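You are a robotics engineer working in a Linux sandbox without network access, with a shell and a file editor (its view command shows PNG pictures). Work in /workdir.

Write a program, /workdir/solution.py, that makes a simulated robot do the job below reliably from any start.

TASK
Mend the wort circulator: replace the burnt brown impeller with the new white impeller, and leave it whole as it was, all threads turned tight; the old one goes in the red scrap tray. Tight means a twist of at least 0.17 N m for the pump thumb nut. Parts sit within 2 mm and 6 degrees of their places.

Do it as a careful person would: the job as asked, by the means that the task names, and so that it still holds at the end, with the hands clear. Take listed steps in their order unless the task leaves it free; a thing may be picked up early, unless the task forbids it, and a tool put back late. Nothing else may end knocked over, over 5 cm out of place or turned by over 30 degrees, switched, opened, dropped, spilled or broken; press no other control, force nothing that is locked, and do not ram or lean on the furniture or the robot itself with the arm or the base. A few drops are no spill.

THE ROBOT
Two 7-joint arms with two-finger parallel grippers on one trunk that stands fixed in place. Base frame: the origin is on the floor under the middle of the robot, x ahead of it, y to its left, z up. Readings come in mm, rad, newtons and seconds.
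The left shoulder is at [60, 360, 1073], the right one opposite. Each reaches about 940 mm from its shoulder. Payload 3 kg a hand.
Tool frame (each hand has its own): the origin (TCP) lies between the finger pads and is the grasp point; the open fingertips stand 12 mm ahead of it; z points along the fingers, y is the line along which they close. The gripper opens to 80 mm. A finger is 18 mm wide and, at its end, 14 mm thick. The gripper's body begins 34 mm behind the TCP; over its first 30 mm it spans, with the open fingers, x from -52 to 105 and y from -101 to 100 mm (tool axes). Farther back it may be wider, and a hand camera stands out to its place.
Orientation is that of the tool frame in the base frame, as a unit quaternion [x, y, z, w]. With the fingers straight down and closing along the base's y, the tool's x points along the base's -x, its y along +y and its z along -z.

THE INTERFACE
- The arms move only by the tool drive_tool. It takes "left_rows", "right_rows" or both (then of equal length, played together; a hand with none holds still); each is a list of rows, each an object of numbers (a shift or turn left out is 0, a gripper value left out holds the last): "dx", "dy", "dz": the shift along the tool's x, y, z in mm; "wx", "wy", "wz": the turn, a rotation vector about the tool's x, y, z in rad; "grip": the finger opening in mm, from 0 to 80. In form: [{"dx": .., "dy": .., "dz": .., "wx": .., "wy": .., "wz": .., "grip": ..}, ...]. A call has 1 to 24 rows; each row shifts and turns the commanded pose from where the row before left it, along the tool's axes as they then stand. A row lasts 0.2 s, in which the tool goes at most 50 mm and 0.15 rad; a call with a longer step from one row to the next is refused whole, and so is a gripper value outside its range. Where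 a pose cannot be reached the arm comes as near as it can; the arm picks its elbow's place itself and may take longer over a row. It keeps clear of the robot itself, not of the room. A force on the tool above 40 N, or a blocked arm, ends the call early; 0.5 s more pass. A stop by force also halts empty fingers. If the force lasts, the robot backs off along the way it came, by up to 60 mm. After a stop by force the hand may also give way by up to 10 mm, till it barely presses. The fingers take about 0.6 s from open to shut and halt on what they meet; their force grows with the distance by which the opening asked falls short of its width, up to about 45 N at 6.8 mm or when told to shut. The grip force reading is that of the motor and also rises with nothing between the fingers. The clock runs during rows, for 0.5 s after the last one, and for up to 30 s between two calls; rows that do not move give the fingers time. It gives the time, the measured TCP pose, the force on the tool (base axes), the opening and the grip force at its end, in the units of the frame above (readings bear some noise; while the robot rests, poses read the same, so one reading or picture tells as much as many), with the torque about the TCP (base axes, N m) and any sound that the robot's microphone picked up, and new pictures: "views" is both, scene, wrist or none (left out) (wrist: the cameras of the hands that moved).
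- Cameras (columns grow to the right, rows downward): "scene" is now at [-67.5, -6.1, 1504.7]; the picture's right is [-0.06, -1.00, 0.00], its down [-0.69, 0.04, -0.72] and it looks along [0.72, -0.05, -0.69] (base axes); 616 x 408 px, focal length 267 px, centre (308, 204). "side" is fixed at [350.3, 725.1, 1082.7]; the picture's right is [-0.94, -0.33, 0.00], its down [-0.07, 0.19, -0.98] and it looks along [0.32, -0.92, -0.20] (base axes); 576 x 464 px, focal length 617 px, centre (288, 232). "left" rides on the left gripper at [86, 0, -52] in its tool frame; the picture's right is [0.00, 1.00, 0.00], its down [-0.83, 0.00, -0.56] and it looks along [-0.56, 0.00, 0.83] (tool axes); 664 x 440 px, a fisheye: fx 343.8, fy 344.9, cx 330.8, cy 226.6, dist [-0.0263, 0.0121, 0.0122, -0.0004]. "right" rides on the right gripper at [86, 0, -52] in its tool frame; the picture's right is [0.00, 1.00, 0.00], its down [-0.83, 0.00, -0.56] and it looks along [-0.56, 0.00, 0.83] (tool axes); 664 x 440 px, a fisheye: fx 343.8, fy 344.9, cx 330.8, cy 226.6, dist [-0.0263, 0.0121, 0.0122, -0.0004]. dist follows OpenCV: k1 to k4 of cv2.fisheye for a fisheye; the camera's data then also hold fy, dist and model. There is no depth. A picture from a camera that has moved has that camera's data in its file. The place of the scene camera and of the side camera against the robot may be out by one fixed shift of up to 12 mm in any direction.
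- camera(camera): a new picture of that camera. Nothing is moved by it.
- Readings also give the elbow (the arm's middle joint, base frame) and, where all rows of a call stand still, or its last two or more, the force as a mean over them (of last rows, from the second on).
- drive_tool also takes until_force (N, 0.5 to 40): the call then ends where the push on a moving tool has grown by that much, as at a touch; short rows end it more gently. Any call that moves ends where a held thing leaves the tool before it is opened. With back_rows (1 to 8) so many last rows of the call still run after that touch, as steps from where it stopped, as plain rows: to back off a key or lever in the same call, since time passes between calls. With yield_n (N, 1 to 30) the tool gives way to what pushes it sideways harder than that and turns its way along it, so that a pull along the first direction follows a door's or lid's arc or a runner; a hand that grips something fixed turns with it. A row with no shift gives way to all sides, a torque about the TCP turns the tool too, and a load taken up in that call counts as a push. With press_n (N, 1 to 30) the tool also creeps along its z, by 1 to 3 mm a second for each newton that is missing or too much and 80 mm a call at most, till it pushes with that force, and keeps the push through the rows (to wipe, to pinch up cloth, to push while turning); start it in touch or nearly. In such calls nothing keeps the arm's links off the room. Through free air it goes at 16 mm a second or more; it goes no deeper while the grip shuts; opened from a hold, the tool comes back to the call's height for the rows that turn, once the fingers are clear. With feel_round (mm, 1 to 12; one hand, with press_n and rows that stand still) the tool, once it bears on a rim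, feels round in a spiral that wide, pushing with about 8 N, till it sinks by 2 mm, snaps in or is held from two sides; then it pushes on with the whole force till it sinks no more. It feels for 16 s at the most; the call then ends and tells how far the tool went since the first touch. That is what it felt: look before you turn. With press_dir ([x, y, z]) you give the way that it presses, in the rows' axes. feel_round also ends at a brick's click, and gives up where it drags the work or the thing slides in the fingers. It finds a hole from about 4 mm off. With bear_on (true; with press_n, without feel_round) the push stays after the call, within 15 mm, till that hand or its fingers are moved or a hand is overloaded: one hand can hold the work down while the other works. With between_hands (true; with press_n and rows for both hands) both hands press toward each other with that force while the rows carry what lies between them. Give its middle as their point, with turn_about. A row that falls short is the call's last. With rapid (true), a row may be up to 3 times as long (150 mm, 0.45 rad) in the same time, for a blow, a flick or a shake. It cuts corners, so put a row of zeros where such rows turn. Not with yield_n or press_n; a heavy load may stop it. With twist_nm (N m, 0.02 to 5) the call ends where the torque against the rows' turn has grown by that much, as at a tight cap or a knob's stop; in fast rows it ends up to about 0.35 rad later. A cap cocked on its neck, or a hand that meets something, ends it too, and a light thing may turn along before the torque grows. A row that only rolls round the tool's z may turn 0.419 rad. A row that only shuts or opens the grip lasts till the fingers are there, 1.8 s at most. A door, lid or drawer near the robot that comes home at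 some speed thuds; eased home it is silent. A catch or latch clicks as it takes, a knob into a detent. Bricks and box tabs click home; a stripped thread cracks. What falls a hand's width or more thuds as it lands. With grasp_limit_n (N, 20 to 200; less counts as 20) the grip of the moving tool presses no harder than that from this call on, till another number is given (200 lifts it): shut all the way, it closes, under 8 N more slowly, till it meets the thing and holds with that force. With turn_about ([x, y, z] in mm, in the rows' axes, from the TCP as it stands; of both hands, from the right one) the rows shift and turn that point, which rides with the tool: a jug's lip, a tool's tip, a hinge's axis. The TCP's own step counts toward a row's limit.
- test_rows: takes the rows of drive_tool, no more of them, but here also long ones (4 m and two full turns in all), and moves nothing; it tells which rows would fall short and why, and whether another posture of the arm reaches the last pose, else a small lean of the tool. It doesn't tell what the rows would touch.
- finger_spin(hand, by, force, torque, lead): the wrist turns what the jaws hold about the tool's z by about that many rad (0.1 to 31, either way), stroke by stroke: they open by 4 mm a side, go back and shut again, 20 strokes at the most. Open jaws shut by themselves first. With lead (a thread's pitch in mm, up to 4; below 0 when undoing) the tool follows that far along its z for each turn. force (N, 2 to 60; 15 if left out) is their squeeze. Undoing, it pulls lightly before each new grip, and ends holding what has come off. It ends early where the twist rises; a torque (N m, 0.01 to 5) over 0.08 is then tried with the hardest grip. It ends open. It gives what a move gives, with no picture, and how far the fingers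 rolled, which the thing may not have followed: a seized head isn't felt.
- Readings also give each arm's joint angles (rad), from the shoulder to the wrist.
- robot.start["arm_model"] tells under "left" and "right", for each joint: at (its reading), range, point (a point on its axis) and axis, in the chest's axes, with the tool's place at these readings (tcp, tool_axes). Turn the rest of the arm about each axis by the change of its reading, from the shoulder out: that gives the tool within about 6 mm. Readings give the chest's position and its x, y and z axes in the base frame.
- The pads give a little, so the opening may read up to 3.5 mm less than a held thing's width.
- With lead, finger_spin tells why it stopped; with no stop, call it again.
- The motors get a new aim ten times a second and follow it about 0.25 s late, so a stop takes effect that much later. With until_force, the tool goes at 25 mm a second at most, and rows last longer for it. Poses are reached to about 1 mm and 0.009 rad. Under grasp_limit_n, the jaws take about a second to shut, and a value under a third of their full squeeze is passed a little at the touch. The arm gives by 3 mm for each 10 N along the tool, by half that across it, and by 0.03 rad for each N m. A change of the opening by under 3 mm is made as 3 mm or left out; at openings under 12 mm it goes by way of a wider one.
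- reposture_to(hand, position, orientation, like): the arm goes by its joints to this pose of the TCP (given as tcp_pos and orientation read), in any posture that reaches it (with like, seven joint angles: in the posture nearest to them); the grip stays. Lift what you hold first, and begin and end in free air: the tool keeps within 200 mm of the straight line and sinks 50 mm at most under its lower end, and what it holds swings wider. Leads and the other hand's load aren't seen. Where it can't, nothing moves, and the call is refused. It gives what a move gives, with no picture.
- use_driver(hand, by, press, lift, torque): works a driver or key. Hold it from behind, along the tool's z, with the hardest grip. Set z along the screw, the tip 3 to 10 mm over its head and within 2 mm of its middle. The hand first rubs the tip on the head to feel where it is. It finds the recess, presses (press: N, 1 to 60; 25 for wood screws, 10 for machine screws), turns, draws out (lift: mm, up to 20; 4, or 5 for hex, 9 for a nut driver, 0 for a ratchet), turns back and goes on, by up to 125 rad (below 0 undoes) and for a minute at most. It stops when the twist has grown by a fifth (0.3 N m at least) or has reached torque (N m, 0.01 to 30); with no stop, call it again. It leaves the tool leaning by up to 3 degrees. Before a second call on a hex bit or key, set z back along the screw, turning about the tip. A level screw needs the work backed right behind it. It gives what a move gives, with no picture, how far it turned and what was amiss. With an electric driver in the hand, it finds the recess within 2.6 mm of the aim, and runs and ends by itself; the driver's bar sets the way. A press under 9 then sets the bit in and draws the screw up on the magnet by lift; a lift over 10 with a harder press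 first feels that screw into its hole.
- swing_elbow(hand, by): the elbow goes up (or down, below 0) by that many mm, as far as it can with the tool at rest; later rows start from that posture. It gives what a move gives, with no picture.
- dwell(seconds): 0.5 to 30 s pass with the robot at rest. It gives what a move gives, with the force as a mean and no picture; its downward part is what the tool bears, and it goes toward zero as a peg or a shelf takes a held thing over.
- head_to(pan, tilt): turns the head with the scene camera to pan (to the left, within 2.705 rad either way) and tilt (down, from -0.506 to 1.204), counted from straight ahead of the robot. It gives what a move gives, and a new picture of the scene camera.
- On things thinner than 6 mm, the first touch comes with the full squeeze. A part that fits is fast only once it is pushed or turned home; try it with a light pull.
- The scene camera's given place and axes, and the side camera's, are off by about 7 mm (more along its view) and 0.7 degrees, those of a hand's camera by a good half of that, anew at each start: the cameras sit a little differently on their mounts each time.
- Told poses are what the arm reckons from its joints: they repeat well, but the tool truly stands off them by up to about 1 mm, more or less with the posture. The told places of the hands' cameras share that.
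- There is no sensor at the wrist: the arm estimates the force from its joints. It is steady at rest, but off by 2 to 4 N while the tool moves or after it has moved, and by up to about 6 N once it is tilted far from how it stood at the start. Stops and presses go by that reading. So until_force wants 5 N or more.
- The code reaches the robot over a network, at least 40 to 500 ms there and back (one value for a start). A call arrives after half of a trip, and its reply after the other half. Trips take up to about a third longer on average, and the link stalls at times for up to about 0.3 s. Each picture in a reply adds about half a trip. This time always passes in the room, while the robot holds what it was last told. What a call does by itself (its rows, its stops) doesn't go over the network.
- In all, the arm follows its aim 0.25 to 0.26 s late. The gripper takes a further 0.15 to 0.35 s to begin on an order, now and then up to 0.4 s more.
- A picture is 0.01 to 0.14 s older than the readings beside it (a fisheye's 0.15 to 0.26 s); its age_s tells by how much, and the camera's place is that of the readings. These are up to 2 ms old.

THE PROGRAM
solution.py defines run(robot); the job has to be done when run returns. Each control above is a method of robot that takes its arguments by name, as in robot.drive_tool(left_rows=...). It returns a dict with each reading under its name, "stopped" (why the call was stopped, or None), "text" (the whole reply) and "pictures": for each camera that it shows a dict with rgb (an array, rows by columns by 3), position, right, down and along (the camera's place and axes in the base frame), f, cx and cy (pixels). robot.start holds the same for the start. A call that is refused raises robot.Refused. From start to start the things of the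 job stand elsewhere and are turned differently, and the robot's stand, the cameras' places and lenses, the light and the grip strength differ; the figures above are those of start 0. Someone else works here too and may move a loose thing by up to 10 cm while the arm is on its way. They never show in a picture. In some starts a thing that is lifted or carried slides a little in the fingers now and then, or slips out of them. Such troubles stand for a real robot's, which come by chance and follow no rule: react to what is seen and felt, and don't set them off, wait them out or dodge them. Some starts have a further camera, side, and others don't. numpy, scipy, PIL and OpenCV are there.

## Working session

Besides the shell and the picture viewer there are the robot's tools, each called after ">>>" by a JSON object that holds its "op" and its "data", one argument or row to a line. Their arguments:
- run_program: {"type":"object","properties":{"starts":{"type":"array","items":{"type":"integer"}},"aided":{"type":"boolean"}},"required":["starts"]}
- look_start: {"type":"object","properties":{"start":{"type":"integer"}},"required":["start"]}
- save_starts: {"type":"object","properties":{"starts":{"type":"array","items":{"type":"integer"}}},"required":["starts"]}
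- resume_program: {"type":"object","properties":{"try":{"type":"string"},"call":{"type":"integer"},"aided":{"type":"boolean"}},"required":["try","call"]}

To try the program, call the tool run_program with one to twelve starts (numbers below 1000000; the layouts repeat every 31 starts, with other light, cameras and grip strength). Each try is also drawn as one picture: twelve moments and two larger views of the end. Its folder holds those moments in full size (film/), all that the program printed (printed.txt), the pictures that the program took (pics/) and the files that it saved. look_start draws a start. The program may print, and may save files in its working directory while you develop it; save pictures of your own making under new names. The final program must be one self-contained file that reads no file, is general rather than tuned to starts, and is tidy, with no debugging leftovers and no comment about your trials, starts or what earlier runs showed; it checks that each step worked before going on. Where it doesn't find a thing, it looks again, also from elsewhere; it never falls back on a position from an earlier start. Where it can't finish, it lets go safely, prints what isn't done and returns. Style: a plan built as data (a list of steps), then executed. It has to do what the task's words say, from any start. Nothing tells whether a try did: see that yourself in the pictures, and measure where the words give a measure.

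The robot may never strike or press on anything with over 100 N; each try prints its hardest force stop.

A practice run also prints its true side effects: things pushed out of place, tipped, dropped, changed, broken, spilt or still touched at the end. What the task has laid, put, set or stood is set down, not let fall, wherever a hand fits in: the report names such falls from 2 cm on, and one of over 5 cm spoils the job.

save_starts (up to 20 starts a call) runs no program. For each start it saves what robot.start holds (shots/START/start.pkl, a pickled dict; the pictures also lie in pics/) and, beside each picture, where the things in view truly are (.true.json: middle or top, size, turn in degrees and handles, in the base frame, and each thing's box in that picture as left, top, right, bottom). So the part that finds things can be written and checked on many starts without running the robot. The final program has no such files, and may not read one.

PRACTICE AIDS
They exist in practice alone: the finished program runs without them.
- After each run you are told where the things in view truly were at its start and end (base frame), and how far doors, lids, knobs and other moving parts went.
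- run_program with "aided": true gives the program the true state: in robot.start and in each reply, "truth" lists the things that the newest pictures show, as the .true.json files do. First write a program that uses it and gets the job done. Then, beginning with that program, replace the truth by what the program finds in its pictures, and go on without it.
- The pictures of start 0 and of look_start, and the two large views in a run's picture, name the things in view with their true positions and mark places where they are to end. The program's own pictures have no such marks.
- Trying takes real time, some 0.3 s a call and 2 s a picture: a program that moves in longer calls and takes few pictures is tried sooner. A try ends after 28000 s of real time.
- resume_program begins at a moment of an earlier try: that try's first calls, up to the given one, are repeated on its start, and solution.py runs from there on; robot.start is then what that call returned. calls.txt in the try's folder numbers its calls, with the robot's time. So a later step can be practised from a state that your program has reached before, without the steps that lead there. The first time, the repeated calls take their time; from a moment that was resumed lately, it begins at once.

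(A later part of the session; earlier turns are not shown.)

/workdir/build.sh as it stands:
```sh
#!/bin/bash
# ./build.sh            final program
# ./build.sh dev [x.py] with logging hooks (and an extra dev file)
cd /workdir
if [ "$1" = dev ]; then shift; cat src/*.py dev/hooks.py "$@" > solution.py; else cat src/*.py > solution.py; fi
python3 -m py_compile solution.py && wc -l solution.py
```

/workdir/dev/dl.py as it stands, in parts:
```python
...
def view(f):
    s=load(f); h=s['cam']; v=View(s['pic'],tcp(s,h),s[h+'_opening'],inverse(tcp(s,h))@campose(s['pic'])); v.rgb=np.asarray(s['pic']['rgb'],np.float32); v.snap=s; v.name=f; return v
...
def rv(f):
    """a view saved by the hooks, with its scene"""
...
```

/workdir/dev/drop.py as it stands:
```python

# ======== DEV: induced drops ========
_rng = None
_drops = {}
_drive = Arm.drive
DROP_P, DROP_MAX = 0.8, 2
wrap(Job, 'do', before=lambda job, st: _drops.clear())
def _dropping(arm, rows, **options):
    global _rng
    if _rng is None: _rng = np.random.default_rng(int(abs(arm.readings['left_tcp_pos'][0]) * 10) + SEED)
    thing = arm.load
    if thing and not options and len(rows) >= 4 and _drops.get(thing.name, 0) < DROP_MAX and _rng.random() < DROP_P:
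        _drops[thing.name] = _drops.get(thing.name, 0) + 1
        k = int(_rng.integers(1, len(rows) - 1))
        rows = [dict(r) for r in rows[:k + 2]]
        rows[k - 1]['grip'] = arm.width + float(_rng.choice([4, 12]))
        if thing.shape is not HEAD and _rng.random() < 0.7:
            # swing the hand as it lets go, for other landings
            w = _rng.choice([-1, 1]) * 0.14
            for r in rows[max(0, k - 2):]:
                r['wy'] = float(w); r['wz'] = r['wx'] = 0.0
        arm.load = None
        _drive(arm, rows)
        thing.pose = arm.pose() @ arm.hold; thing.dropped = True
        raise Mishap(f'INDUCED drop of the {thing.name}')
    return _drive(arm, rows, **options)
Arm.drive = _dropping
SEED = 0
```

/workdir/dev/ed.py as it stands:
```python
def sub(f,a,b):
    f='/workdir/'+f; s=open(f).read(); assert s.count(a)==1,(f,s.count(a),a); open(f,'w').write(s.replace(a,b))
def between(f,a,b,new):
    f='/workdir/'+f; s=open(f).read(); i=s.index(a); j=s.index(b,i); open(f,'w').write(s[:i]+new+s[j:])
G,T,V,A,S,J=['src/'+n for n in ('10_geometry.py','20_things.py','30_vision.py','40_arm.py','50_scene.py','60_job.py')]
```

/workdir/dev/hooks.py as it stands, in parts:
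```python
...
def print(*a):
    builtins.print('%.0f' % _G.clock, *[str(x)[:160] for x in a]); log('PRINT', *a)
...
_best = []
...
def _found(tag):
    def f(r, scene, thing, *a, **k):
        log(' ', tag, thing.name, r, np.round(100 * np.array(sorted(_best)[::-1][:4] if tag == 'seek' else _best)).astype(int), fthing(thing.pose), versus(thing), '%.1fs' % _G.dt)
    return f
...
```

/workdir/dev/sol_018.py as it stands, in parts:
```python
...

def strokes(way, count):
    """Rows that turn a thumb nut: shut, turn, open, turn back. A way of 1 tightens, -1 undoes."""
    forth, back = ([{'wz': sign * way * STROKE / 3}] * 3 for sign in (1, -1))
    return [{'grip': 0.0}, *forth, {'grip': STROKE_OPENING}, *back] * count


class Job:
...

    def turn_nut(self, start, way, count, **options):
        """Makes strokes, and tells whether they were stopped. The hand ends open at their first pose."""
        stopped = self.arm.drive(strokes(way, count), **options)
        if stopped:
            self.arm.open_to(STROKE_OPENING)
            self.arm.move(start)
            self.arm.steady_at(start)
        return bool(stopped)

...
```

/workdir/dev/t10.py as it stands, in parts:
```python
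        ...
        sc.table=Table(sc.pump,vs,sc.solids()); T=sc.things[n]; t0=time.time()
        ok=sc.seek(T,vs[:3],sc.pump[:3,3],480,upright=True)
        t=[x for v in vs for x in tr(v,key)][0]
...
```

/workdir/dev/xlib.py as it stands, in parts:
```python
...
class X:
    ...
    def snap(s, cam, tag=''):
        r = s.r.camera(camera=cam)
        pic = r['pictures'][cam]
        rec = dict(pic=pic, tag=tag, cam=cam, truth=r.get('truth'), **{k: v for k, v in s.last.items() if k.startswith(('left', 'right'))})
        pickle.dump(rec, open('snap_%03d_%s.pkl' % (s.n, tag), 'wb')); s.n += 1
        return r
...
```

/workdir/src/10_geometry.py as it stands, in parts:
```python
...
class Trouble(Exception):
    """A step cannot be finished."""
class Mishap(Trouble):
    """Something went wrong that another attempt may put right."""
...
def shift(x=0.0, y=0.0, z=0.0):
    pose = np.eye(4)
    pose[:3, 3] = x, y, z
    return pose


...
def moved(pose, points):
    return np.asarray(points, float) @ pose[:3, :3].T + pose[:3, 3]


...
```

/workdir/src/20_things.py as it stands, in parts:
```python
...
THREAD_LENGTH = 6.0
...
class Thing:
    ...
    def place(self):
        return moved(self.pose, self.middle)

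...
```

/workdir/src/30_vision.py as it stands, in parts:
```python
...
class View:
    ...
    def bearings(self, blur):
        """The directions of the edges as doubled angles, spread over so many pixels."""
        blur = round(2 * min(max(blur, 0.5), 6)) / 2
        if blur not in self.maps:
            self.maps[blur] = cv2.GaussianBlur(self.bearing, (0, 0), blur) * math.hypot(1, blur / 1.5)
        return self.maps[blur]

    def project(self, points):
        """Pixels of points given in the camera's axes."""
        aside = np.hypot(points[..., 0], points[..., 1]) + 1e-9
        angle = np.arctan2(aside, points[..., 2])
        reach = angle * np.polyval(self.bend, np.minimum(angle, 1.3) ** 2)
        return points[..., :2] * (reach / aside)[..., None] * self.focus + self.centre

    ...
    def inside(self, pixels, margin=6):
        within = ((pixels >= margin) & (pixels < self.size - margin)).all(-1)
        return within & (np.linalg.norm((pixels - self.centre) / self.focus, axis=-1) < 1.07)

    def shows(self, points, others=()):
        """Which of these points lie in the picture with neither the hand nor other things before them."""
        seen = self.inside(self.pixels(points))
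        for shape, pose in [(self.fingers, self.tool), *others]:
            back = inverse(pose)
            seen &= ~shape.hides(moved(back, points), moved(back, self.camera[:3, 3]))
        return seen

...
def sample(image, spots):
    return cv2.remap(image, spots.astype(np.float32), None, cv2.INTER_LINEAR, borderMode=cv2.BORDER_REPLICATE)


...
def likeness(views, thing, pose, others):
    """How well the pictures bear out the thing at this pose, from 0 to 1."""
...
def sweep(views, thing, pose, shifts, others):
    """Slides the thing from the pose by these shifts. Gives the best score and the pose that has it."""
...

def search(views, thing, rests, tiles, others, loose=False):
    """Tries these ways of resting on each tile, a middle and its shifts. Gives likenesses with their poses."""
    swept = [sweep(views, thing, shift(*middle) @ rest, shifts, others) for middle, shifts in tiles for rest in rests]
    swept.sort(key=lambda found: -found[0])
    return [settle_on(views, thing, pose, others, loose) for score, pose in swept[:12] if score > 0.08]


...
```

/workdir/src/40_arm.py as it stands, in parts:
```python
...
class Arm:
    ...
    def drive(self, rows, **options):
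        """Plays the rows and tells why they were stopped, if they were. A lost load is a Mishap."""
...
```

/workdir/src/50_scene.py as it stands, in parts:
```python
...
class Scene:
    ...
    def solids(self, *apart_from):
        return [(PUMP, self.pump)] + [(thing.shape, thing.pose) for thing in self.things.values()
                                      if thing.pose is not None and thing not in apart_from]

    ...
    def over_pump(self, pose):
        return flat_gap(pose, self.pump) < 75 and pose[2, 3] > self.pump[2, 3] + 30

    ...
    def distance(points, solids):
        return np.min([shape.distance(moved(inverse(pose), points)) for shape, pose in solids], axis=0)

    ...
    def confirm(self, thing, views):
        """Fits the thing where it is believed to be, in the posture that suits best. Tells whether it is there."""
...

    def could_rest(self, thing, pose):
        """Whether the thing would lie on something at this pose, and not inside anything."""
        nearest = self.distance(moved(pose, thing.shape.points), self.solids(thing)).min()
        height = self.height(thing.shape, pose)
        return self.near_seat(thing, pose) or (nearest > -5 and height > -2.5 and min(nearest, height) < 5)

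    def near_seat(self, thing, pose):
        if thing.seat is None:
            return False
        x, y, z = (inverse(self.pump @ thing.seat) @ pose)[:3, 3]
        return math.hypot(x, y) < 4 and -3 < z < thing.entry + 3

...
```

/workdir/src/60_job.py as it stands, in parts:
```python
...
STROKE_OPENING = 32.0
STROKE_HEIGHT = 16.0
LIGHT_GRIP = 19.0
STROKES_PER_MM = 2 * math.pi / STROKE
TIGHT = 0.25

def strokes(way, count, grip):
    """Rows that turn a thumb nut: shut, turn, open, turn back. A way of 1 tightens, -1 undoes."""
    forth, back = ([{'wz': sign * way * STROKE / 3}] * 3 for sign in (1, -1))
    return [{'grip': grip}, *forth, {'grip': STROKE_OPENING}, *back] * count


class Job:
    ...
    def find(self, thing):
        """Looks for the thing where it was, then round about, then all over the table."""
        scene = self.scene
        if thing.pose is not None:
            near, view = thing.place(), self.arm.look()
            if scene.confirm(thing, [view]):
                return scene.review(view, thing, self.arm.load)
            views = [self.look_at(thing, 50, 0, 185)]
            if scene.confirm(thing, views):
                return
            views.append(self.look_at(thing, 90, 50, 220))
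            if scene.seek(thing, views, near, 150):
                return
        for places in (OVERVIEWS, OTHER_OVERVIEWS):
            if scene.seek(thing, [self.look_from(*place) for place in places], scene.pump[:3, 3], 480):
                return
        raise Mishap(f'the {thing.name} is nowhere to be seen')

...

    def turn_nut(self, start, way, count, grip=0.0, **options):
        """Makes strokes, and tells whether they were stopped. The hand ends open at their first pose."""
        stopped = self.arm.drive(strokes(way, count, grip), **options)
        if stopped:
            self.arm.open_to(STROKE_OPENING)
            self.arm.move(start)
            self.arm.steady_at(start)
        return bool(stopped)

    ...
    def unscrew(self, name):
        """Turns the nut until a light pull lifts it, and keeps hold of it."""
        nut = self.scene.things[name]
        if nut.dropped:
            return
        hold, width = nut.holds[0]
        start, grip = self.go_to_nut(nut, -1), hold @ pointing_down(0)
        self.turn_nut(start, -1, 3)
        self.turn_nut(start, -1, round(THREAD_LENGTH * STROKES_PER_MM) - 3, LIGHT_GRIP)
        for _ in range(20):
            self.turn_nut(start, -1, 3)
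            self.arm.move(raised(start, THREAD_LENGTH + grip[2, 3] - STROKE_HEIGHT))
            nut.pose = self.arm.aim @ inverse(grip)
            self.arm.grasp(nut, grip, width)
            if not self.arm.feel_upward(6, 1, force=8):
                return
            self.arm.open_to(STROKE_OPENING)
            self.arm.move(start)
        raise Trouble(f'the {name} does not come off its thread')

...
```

View /workdir/runs/022_start15/film.png

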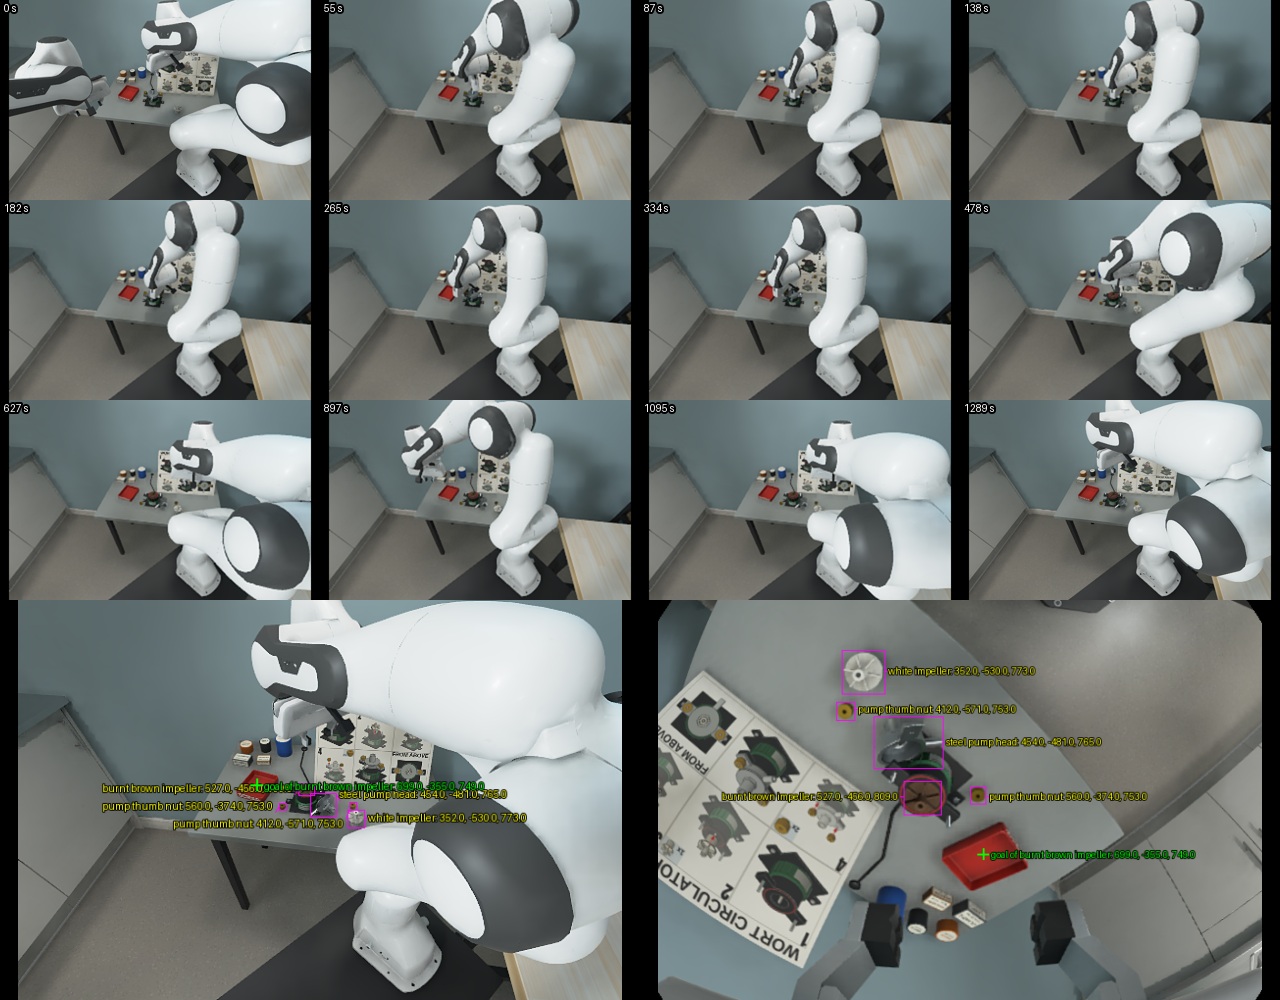

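```bash
cd /workdir; sed -n '/unscrew the right nut/,/set the head aside/p' runs/022_start15/log.txt | cut -c1-175 | grep -v "r 24  \[.*o 3[12]\.[0-9] 0\.[0-9] $" | head -150
```

```text
  34.4 ===  unscrew the right nut
  55.3    #26 r 1  [-25.2 -10.9 175.6] y110 l0 r-0.1 F [-1.1  2.2 -0.6] Tz -0.01 o 32.2 0.1 
  57.1    #27 r 6  [ -0.2 -52.9 137.9] y67 l0 r-0.0 F [-2.9  2.4  0.4] Tz 0.05 o 32.2 0.0 
  58.0  view v010 right [ -0.2 -53.1 138.2] y67 l0 r0.1
  58.0   pump as seen [-0.2  0.3 -0.5] yaw0.0 tilt0.0
  59.2    #30 r 1  [ -0.1 -53.  138.2] y67 l0 r0.1 F [-2.5  2.2  0.2] Tz 0.03 o 32.2 0.0 
  61.9    #31 r 10 {'until_force': 7.0} [ -0.5 -52.7  88.3] y67 l0 r0.1 F [-1.4  0.7  0.9] Tz 0.12 o 32.2 0.1 
 197.5    #47 r 16  [  0.  -53.4  87.8] y67 l0 r-0.2 F [-0.7  0.6  0.3] Tz 0.12 o 31.8 0.1 
 201.4    #48 r 24  [ -0.5 -53.1  87.8] y67 l-0 r-0.1 F [-0.8  2.6 -0.1] Tz 0.14 o 24.0 42.5 STOP stopped in row 9 (right hand): the force on the tool passed its limit at 40 N
 203.1    #49 r 1  [ -0.5 -53.1  87.8] y67 l-0 r-0.1 F [-0.8  2.3  0.3] Tz 0.12 o 31.0 0.0 
 204.0    #50 r 1  [ -0.6 -52.2  87.9] y67 l-0 r-0.1 F [-1.6  2.4  0.6] Tz 0.06 o 31.0 0.1 
 204.8    #51 r 1  [ -1.  -52.2  92.2] y67 l-0 r-0.1 F [-2.   1.2 -0.8] Tz -0.07 o 31.0 0.0 
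 206.3    #52 r 2  [  0.1 -52.4  92.4] y67 l0 r-0.1 F [-0.9  1.2 -0.4] Tz 0.02 o 23.2 43.9 
 207.9    #53 r 6 {'until_force': 8} [  0.1 -52.4  92.4] y67 l0 r-0.1 F [-1.5  1.5 -0.4] Tz 0.02 o 23.2 43.1 STOP stopped in row 5 (right hand): the force on the tool changed 
 209.2    #54 r 1  [  0.3 -52.4  92.4] y67 l0 r-0.1 F [-1.4  1.1 -0.4] Tz 0.01 o 32.0 0.1 
 210.0    #55 r 1  [ -0.  -52.2  87.7] y67 l0 r-0.0 F [-0.5  1.9  0.1] Tz 0.11 o 32.0 0.1 
 219.1    #57 r 1  [ -0.5 -52.4  92.6] y67 l-0 r0.0 F [-1.6  1.2 -1.1] Tz 0.06 o 32.0 0.1 
 220.4    #58 r 2  [ -0.7 -52.4  92.8] y67 l-0 r0.0 F [-1.5  1.  -1.4] Tz 0.09 o 22.6 43.2 
 222.3    #59 r 6 {'until_force': 8} [ -0.4 -52.5  98.6] y67 l-0 r0.0 F [-1.2  1.  -1.5] Tz 0.14 o 22.6 42.7 
 222.3 ===  set the right nut aside
 223.7    #60 r 4 {'until_force': 30} [ -0.7 -52.  114.4] y67 l-0 r-0.1 F [-1.   1.5 -0.5] Tz 0.1 o 22.6 43.4 
 226.3    #61 r 8  [  -0.6 -203.    87. ] y13 l-0 r-0.2 F [-0.8  1.7  0.1] Tz 0.04 o 27.6 0.1 
 226.3 PRINT set the right nut aside: INDUCED drop of the right nut
 227.6    #62 r 1  [  -0.6 -202.8   87. ] y13 l-0 r-0.2 F [-1.1  2.2 -0.5] Tz 0.05 o 31.6 0.1 
 228.5  view v011 right [  -0.6 -202.8   87. ] y13 l-0 r-0.2
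 228.5   confirm right nut False [ 0  0 14 31 27 22 15 20 12 24 24 20 25 20 18 21 18  0 17 14 17 15 18  0  0  0  0  0  0] [  -0.3 -202.9   71.7] yaw13.0 tilt0.3 | err [-28.9 -
 230.7    #65 r 4  [ -51.3 -203.   184. ] y0 l-0 r-0.0 F [-0.7  0.4 -0.2] Tz 0.04 o 31.6 0.0 
 231.6  view v012 right [ -50.9 -202.9  184.4] y0 l-0 r-0.0
 231.6   confirm right nut True [ 0  0 18 40 38 22 20  0 51 42 27 23 22 16 22  0 21 17 37 20  0  0  0  0  0  0] [   4.7 -157.7    6.3] yaw-140.0 tilt53.7 | err [0.2 0.6 2.2] t
 231.6  plan right nut OnTable 0 ('right', '[  -4.6 -165.5   15.1] y40 l-6 r0.0', 'grip', array([ 0.,  0., 15.])) 6.9s
 242.8    #85 r 1  [ -50.8 -202.9  184.4] y0 l-0 r-0.0 F [-1.3  1.7 -1. ] Tz 0.24 o 39.6 0.0 
 245.1    #86 r 8  [  -4.6 -165.1   65.3] y40 l-6 r0.2 F [-1.5  1.7  0.7] Tz 0.06 o 39.6 0.1 
 245.9  view v013 right [  -4.8 -165.1   65.3] y40 l-6 r0.2
 245.9   confirm right nut True [51 60 81 59 55 61 45 43 25 28  0 37 31  0 45 39 34 40 30 29 32 30 31 37 23 38  0  0  0  0  0  0] [   0.4 -162.2   -0. ] yaw45.0 tilt0.0 | err 
 247.6  view v014 right [  -4.8 -165.1   65.3] y40 l-6 r0.2
 247.6   confirm right nut True [81 83 81 59 59 62 45 44 19 28 26 34 24 27 47 33 38 36 38 31 30 35 31 23 20 39  0  0  0  0  0  0] [   0.4 -162.2   -0. ] yaw44.9 tilt0.1 | err 
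 247.6 ===  unscrew the left nut
 249.8    #91 r 1  [  -4.8 -165.1   65.3] y40 l-6 r0.2 F [-1.3  1.6  0.5] Tz 0.1 o 31.6 0.1 
 252.2    #92 r 8  [ -1.2  53.3 137.5] y67 l0 r-0.2 F [-1.2 -0.3 -0.7] Tz 0.01 o 31.6 0.0 
 253.0  view v015 right [ -1.   52.5 137.5] y67 l-0 r-0.1
 253.0   pump as seen [-0.1 -0.4 -0.2] yaw0.1 tilt0.0
 254.2    #95 r 1  [ -1.   52.5 137.5] y67 l-0 r-0.1 F [-1.   0.4 -1.4] Tz 0.07 o 31.6 0.1 
 256.8    #96 r 10 {'until_force': 7.0} [-0.9 52.  87.9] y67 l-0 r-0.1 F [-0.7  0.2 -1.1] Tz 0.14 o 31.6 0.0 
 365.6    #109 r 24  [-0.  51.9 87.6] y67 l-0 r-0.2 F [-2.2  0.9 -0.3] Tz 0.12 o 24.0 20.0 STOP stopped in row 17 (right hand): the force on the tool passed its limit at 40 N 
 366.9    #110 r 1  [-0.  51.9 87.6] y67 l-0 r-0.2 F [-2.1  1.2 -0.1] Tz 0.14 o 32.0 0.1 
 367.8    #111 r 1  [-0.  51.9 87.6] y67 l-0 r-0.2 F [-2.2  1.2 -0.2] Tz 0.14 o 32.0 0.1 
 377.3    #113 r 1  [-0.1 52.3 92.9] y67 l-0 r0.2 F [-1.1  2.1 -2.1] Tz 0.01 o 32.0 0.1 
 378.7    #114 r 2  [ 0.1 52.1 92.8] y67 l-0 r0.1 F [-0.2  0.6 -1.6] Tz 0.04 o 22.6 43.1 
 380.3    #115 r 6 {'until_force': 8} [ 0.2 52.  92.8] y67 l-0 r0.1 F [-1.2  2.  -1.6] Tz 0.04 o 22.6 42.8 STOP stopped in row 5 (right hand): the force on the tool changed by
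 381.6    #116 r 1  [ 0.2 52.  92.8] y67 l-0 r0.1 F [-0.8  2.  -1.5] Tz 0.02 o 32.8 0.0 
 382.4    #117 r 1  [-1.2 52.5 87.8] y67 l0 r0.1 F [-1.5  0.1 -1.2] Tz -0.14 o 32.8 0.2 
 386.2    #118 r 24  [ 0.2 52.  87.5] y67 l0 r-0.1 F [-1.6  0.1  0.2] Tz 0.08 o 24.0 42.7 STOP stopped in row 9 (right hand): the force on the tool passed its limit at 40 N (t
 387.5    #119 r 1  [ 0.2 52.  87.5] y67 l0 r-0.1 F [-1.6  0.3  0.3] Tz 0.07 o 32.0 0.2 
 388.4    #120 r 1  [ 0.2 52.  87.5] y67 l0 r-0.1 F [-1.6  0.3  0.2] Tz 0.07 o 32.0 0.1 
 389.3    #121 r 1  [-0.2 52.  92.8] y67 l-0 r0.2 F [-3.1  0.8 -0.7] Tz 0.08 o 32.0 0.2 
 390.7    #122 r 2  [-0.2 51.9 93. ] y67 l-0 r0.2 F [-2.7  0.1 -0.8] Tz 0.08 o 23.2 42.7 
 392.3    #123 r 6 {'until_force': 8} [-0.2 51.9 93. ] y67 l-0 r0.2 F [-3.5  0.9 -1. ] Tz 0.07 o 23.2 42.5 STOP stopped in row 5 (right hand): the force on the tool changed by
 393.5    #124 r 1  [-0.2 51.9 93. ] y67 l-0 r0.3 F [-3.1  0.9 -1. ] Tz 0.07 o 32.0 0.1 
 394.4    #125 r 1  [-0.9 52.4 88.2] y67 l0 r-0.0 F [-1.2  0.7 -0.1] Tz 0.1 o 32.0 0.1 
 403.7    #127 r 1  [-0.6 52.4 92.8] y67 l-0 r0.0 F [-2.   1.  -1.2] Tz 0.09 o 32.0 0.0 
 405.2    #128 r 2  [ 0.1 52.3 92.6] y67 l-0 r0.0 F [-1.1 -1.1 -1.6] Tz -0.02 o 22.6 42.9 
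 406.6    #129 r 6 {'until_force': 8} [ 0.1 52.3 92.6] y67 l-0 r0.0 F [-1.6  0.7 -1.7] Tz -0.02 o 22.6 43.1 STOP stopped in row 4 (right hand): the force on the tool changed b
 407.7    #130 r 1  [-0.9 52.1 92.7] y67 l-0 r0.0 F [-0.6  1.7 -0.4] Tz -0.01 o 32.8 0.0 
 408.5    #131 r 1  [-1.  51.9 88. ] y67 l-0 r0.0 F [-0.8  0.8 -0.3] Tz 0.05 o 32.8 0.1 
 412.1    #132 r 24  [ 0.1 52.4 87.9] y67 l0 r-0.2 F [-0.3  1.7  0.1] Tz 0.18 o 24.0 43.5 STOP stopped in row 9 (right hand): the force on the tool passed its limit at 40 N (t
 413.4    #133 r 1  [ 0.2 52.3 87.9] y67 l-0 r-0.2 F [-0.3  1.8  0.1] Tz 0.18 o 32.0 0.0 
 414.2    #134 r 1  [ 0.2 52.3 87.9] y67 l-0 r-0.2 F [-0.4  1.9  0.1] Tz 0.18 o 32.0 0.0 
 415.1    #135 r 1  [ 0.3 52.3 93.1] y67 l-0 r-0.1 F [-1.4  1.1 -1.7] Tz 0.08 o 32.0 0.0 
 416.5    #136 r 2  [-0.1 51.6 93.2] y67 l-0 r0.3 F [-0.7 -0.5  0.4] Tz 0.0 o 23.2 42.6 
 418.2    #137 r 6 {'until_force': 8} [-0.1 51.6 93.2] y67 l-0 r0.3 F [-1.2  1.5 -1. ] Tz -0.01 o 23.2 43.0 STOP stopped in row 5 (right hand): the force on the tool changed b
 419.4    #138 r 1  [-0.1 51.6 93.2] y67 l-0 r0.3 F [-0.7  1.6 -1. ] Tz 0.01 o 32.0 0.1 
 420.3    #139 r 1  [-0.3 52.5 87.8] y67 l-0 r-0.2 F [-1.8  0.8  0.7] Tz 0.14 o 32.0 0.1 
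 429.8    #141 r 1  [-0.4 52.4 92.5] y68 l0 r-0.3 F [-0.3  0.9 -1.3] Tz -0.09 o 32.0 0.0 
 431.2    #142 r 2  [ 0.1 52.3 93.1] y68 l0 r-0.3 F [-0.4 -1.3 -1.4] Tz 0.02 o 22.6 43.6 
 433.0    #143 r 6 {'until_force': 8} [ 0.1 52.3 93.1] y68 l0 r-0.4 F [-0.9  0.4 -1.4] Tz 0.04 o 22.6 43.7 STOP stopped in row 6 (right hand): the force on the tool changed by
 434.1    #144 r 1  [-0.1 53.3 93. ] y68 l0 r-0.4 F [-0.3  0.7 -0.9] Tz 0.07 o 32.8 0.1 
 434.9    #145 r 1  [-1.2 53.  88.2] y67 l0 r0.1 F [-1.9  1.9  1. ] Tz 0.09 o 32.8 0.2 
 443.9    #147 r 1  [-0.3 52.2 93.3] y67 l-0 r0.5 F [-1.8  2.6 -2.1] Tz 0.05 o 32.4 0.1 
 445.3    #148 r 2  [-0.  52.2 93.2] y67 l0 r0.1 F [-0.5  0.8 -1. ] Tz 0.19 o 23.0 43.1 
 447.2    #149 r 6 {'until_force': 8} [-0.4 52.2 98.5] y67 l0 r-0.0 F [-1.6  1.2 -1.5] Tz 0.16 o 23.0 43.0 
 447.2 ===  set the left nut aside
 448.6    #150 r 4 {'until_force': 30} [ -0.6  52.5 114.8] y67 l0 r-0.0 F [-1.3  1.5 -1.8] Tz 0.04 o 23.0 43.2 
 450.6    #151 r 6  [-48.9  93.5 108.6] y26 l-0 r0.4 F [-1.6  0.1 -0.7] Tz 0.05 o 27.0 0.2  heard: thud
 450.6 PRINT set the left nut aside: INDUCED drop of the left nut
 451.9    #152 r 1  [-48.4  93.8 108.6] y27 l-0 r0.4 F [-2.   1.1  0.6] Tz 0.14 o 32.0 0.1 
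 452.8  view v016 right [-48.4  93.8 108.6] y27 l-0 r0.4
 452.8   confirm left nut True [ 0  0 83 50 50 43 49 48 49 33 33 37 31 28 43 41 47 34 45 35 23 26 31 13 28 51  0  0  0  0  0  0] [-34.7  81.2  -0. ] yaw45.0 tilt0.0 | err [-0.
 452.8 ===  set the head aside
```

```bash
cd /workdir
python3 - <<'E'
exec(open('/workdir/dev/ed.py').read())
sub(J,"def strokes(way, count, grip):","def strokes(way, count):")
sub(J,"return [{'grip': grip}, *forth","return [{'grip': 0.0}, *forth")
sub(J,"def turn_nut(self, start, way, count, grip=0.0, **options):","def turn_nut(self, start, way, count, **options):")
sub(J,"self.arm.drive(strokes(way, count, grip), **options)","self.arm.drive(strokes(way, count), **options)")
sub(J,'''        self.turn_nut(start, -1, 3)
        self.turn_nut(start, -1, round(THREAD_LENGTH * STROKES_PER_MM) - 3, LIGHT_GRIP)
''','''        self.turn_nut(start, -1, round(THREAD_LENGTH * STROKES_PER_MM))
''')
sub(J,"STROKE_HEIGHT = 16.0\nLIGHT_GRIP = 19.0\n","STROKE_HEIGHT = 18.5\n")
sub(J,"raise Mishap(f'the {thing.name} is nowhere to be seen')","raise Trouble(f'the {thing.name} is nowhere to be seen')")
between(S,"    def could_rest(self","    def near_seat",'''    def could_rest(self, thing, pose):
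        """Whether the thing would lie on something at this pose, and neither in nor on its like."""
        points = moved(pose, thing.shape.points)
        gaps = [(self.distance(points, [solid]).min(), solid[0] is thing.shape) for solid in self.solids(thing)]
        height = self.height(thing.shape, pose)
        sunk = height < -2.5 or any(away < (-2 if alike else -5) for away, alike in gaps)
        borne = height < 5 or any(away < 5 for away, alike in gaps if not alike)
        return self.near_seat(thing, pose) or (borne and not sunk)

''')
sub(V,'''    def project(self, points):''','''    def busy(self, points, radius):
        """The share of the picture round each point, out to this many mm, that is taken up by edges."""
        size = 2 * round(radius * self.focus[0] / np.linalg.norm(points.mean(0) - self.camera[:3, 3]) / 4) * 2 + 1
        if ('busy', size) not in self.maps:
            edges = np.linalg.norm(self.bearings(1), axis=2) > 0.45
            self.maps['busy', size] = cv2.blur(edges.astype(np.float32), (size, size))
        pixels = self.pixels(points)
        return sample(self.maps['busy', size], pixels[None])[0] * self.inside(pixels, -size / 2)

    def project(self, points):''')
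E
cat > dev/t12.py <<'E'
exec(open('/workdir/dev/dl.py').read())
# edge density at the true things and on the bare table
for d in ('020_start3','020_start5','022_start15','018_start0'):
  for f in sorted(glob.glob('/workdir/runs/%s/v*.pkl'%d))[9:45]:
    v=rv(f); sc=v.scene; out=[]
    for n,t in sc.things.items():
        if t.pose is None or sc.over_pump(t.pose) or n==v.snap['load'] or t.dropped: continue
        if v.shows(moved(t.pose,t.core),sc.solids(t)).mean()>0.6 and likeness([v],t,t.pose,sc.solids(t))>.4:
            out.append((n[:5],round(float(v.busy(t.place()[None]*1.0,t.shape.high[0])[0]),2)))
    if out: print(d[-7:],f[-7:-4],out)
E
python3 dev/t12.py 2>&1 | cut -c1-150 | awk 'NR%3==0' | head -50
```

```text
_start3 013 [('new i', 0.86), ('tray', 0.52)]
_start3 016 [('left ', 0.34), ('tray', 0.67)]
_start3 020 [('left ', 0.31), ('tray', 0.65)]
_start3 023 [('tray', 0.19)]
_start3 026 [('head', 0.67)]
_start3 029 [('head', 0.74)]
_start3 032 [('left ', 0.67), ('old i', 0.89)]
_start3 037 [('old i', 0.8)]
_start3 040 [('old i', 0.78)]
_start3 043 [('old i', 0.82)]
_start5 012 [('right', 0.4)]
_start5 017 [('right', 0.48)]
_start5 021 [('tray', 0.04)]
_start5 025 [('left ', 0.54), ('old i', 0.76), ('tray', 0.72)]
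_start5 028 [('left ', 0.42), ('old i', 0.77), ('tray', 0.73)]
_start5 032 [('left ', 0.33)]
_start5 035 [('old i', 0.79)]
_start5 038 [('old i', 0.8)]
start15 011 [('new i', 0.84)]
start15 014 [('right', 0.48), ('new i', 0.75)]
start15 018 [('right', 0.49), ('left ', 0.56), ('new i', 0.83), ('tray', 0.8)]
start15 021 [('right', 0.91), ('left ', 0.91), ('new i', 0.87), ('tray', 0.69)]
start15 024 [('left ', 0.76), ('new i', 0.88), ('tray', 0.31)]
start15 027 [('right', 0.71), ('left ', 0.64), ('new i', 0.9), ('tray', 0.67)]
start15 030 [('left ', 0.97), ('new i', 0.8), ('tray', 0.32)]
start15 033 [('right', 0.87), ('left ', 0.77), ('new i', 0.87)]
start15 036 [('right', 0.85), ('left ', 0.73), ('new i', 0.87), ('tray', 0.48)]
start15 039 [('left ', 0.86), ('tray', 0.19)]
start15 042 [('right', 0.89), ('left ', 0.58), ('new i', 0.91)]
_start0 010 [('tray', 0.39)]
_start0 015 [('right', 0.6), ('left ', 0.44)]
_start0 019 [('left ', 0.65), ('new i', 0.76), ('tray', 0.18)]
_start0 022 [('old i', 0.63), ('tray', 0.55)]
_start0 025 [('left ', 0.68), ('tray', 0.78)]
_start0 031 [('left ', 0.77), ('old i', 0.79), ('tray', 0.76)]
_start0 034 [('left ', 0.8)]
_start0 039 [('tray', 0.74)]
_start0 042 [('old i', 0.82), ('tray', 0.79)]
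```

```bash
cd /workdir; python3 - <<'E'
exec(open('/workdir/dev/ed.py').read())
sub(V,'''    swept = [sweep(views, thing, shift(*middle) @ rest, shifts, others) for middle, shifts in tiles for rest in rests]
''','''    if thing.tint == 'plain':
        tiles = [(middle, shifts[stands_out(views, middle + shifts + (0, 0, 25))]) for middle, shifts in tiles]
    swept = [sweep(views, thing, shift(*middle) @ rest, shifts, others)
             for middle, shifts in tiles if len(shifts) for rest in rests]
''')
sub(V,'''def search(views, thing''','''def stands_out(views, points):
    """Which points have edges all about them, in each picture that shows them."""
    shown = np.array([view.shows(points) for view in views])
    busy = np.array([view.busy(points, 25) > 0.25 for view in views])
    return shown.any(0) & (busy | ~shown).all(0)


def search(views, thing''')
sub(V,'''        pixels = self.pixels(points)
        return sample(self.maps['busy', size], pixels[None])[0] * self.inside(pixels, -size / 2)''','''        return sample(self.maps['busy', size], self.pixels(points)[None])[0]''')
s=open('/workdir/dev/hooks.py').read()
s=s.replace("np.array(sorted(_best)[::-1][:4] if tag == 'seek' else _best)","np.array(sorted(_best)[::-1][:4] if tag == 'seek' else _best[:2] + sorted(_best[2:])[::-1][:2])")
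open('/workdir/dev/hooks.py','w').write(s)
E
cat dev/t10.py; sed -i 's/, upright=True//; s/,upright=True//' dev/t10.py; timeout 550 python3 dev/t10.py
```

```text
exec(open('/workdir/dev/dl.py').read())
for d in sorted(glob.glob('runs/019_start*')):
    last=rv(d+'/v010.pkl'); sc=last.scene
    vs=[rv(d+'/v%03d.pkl'%n) for n in range(2,10)]
    for v in vs: v.camera=v.tool@last.snap['mount']
    out=[]
    for n,key in (('tray','tray'),('new impeller','white')):
        sc.table=Table(sc.pump,vs,sc.solids()); T=sc.things[n]; t0=time.time()
        ok=sc.seek(T,vs[:3],sc.pump[:3,3],480,upright=True)
        t=[x for v in vs for x in tr(v,key)][0]
        out.append('%s %s %.2f %.0fs'%(ok,ok and (T.pose[:2,3]-t['centre'][:2]).round(1),ok and likeness(vs[:3],T,T.pose,sc.solids(T)),time.time()-t0))
    print(d,*out)
runs/019_start1 True [2.9 1.5] 0.80 12s True [-0.3  0.1] 0.72 2s
runs/019_start10 True [-0.   0.8] 0.83 11s True [-0.1 -0.4] 0.76 2s
runs/019_start11 True [-2.   1.4] 0.77 11s True [-1.2  0.1] 0.77 2s
runs/019_start12 True [0.1 1.7] 0.74 11s True [-0.7  0.3] 0.74 2s
runs/019_start2 True [-0.5  0.9] 0.76 12s True [-0.6 -0.5] 0.78 2s
runs/019_start3 True [0.3 0.7] 0.82 12s True [-0.4 -0.2] 0.78 2s
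runs/019_start4 True [-0.2 -0.8] 0.78 12s True [-0.2 -2.1] 0.74 2s
runs/019_start5 True [0.8 0.1] 0.73 12s True [-0.3 -0.3] 0.66 2s
runs/019_start6 True [1.1 2. ] 0.79 12s True [0.4 0.8] 0.75 2s
runs/019_start7 True [0.7 1. ] 0.81 12s True [-0.3  0.3] 0.77 2s
runs/019_start8 True [-1.4  2.1] 0.82 11s True [0.2 1.4] 0.72 2s
runs/019_start9 True [0.9 0.8] 0.87 12s True [-1.   0.3] 0.81 2s
```

```bash
cd /workdir; ./build.sh dev
```

```text
1618 solution.py
```

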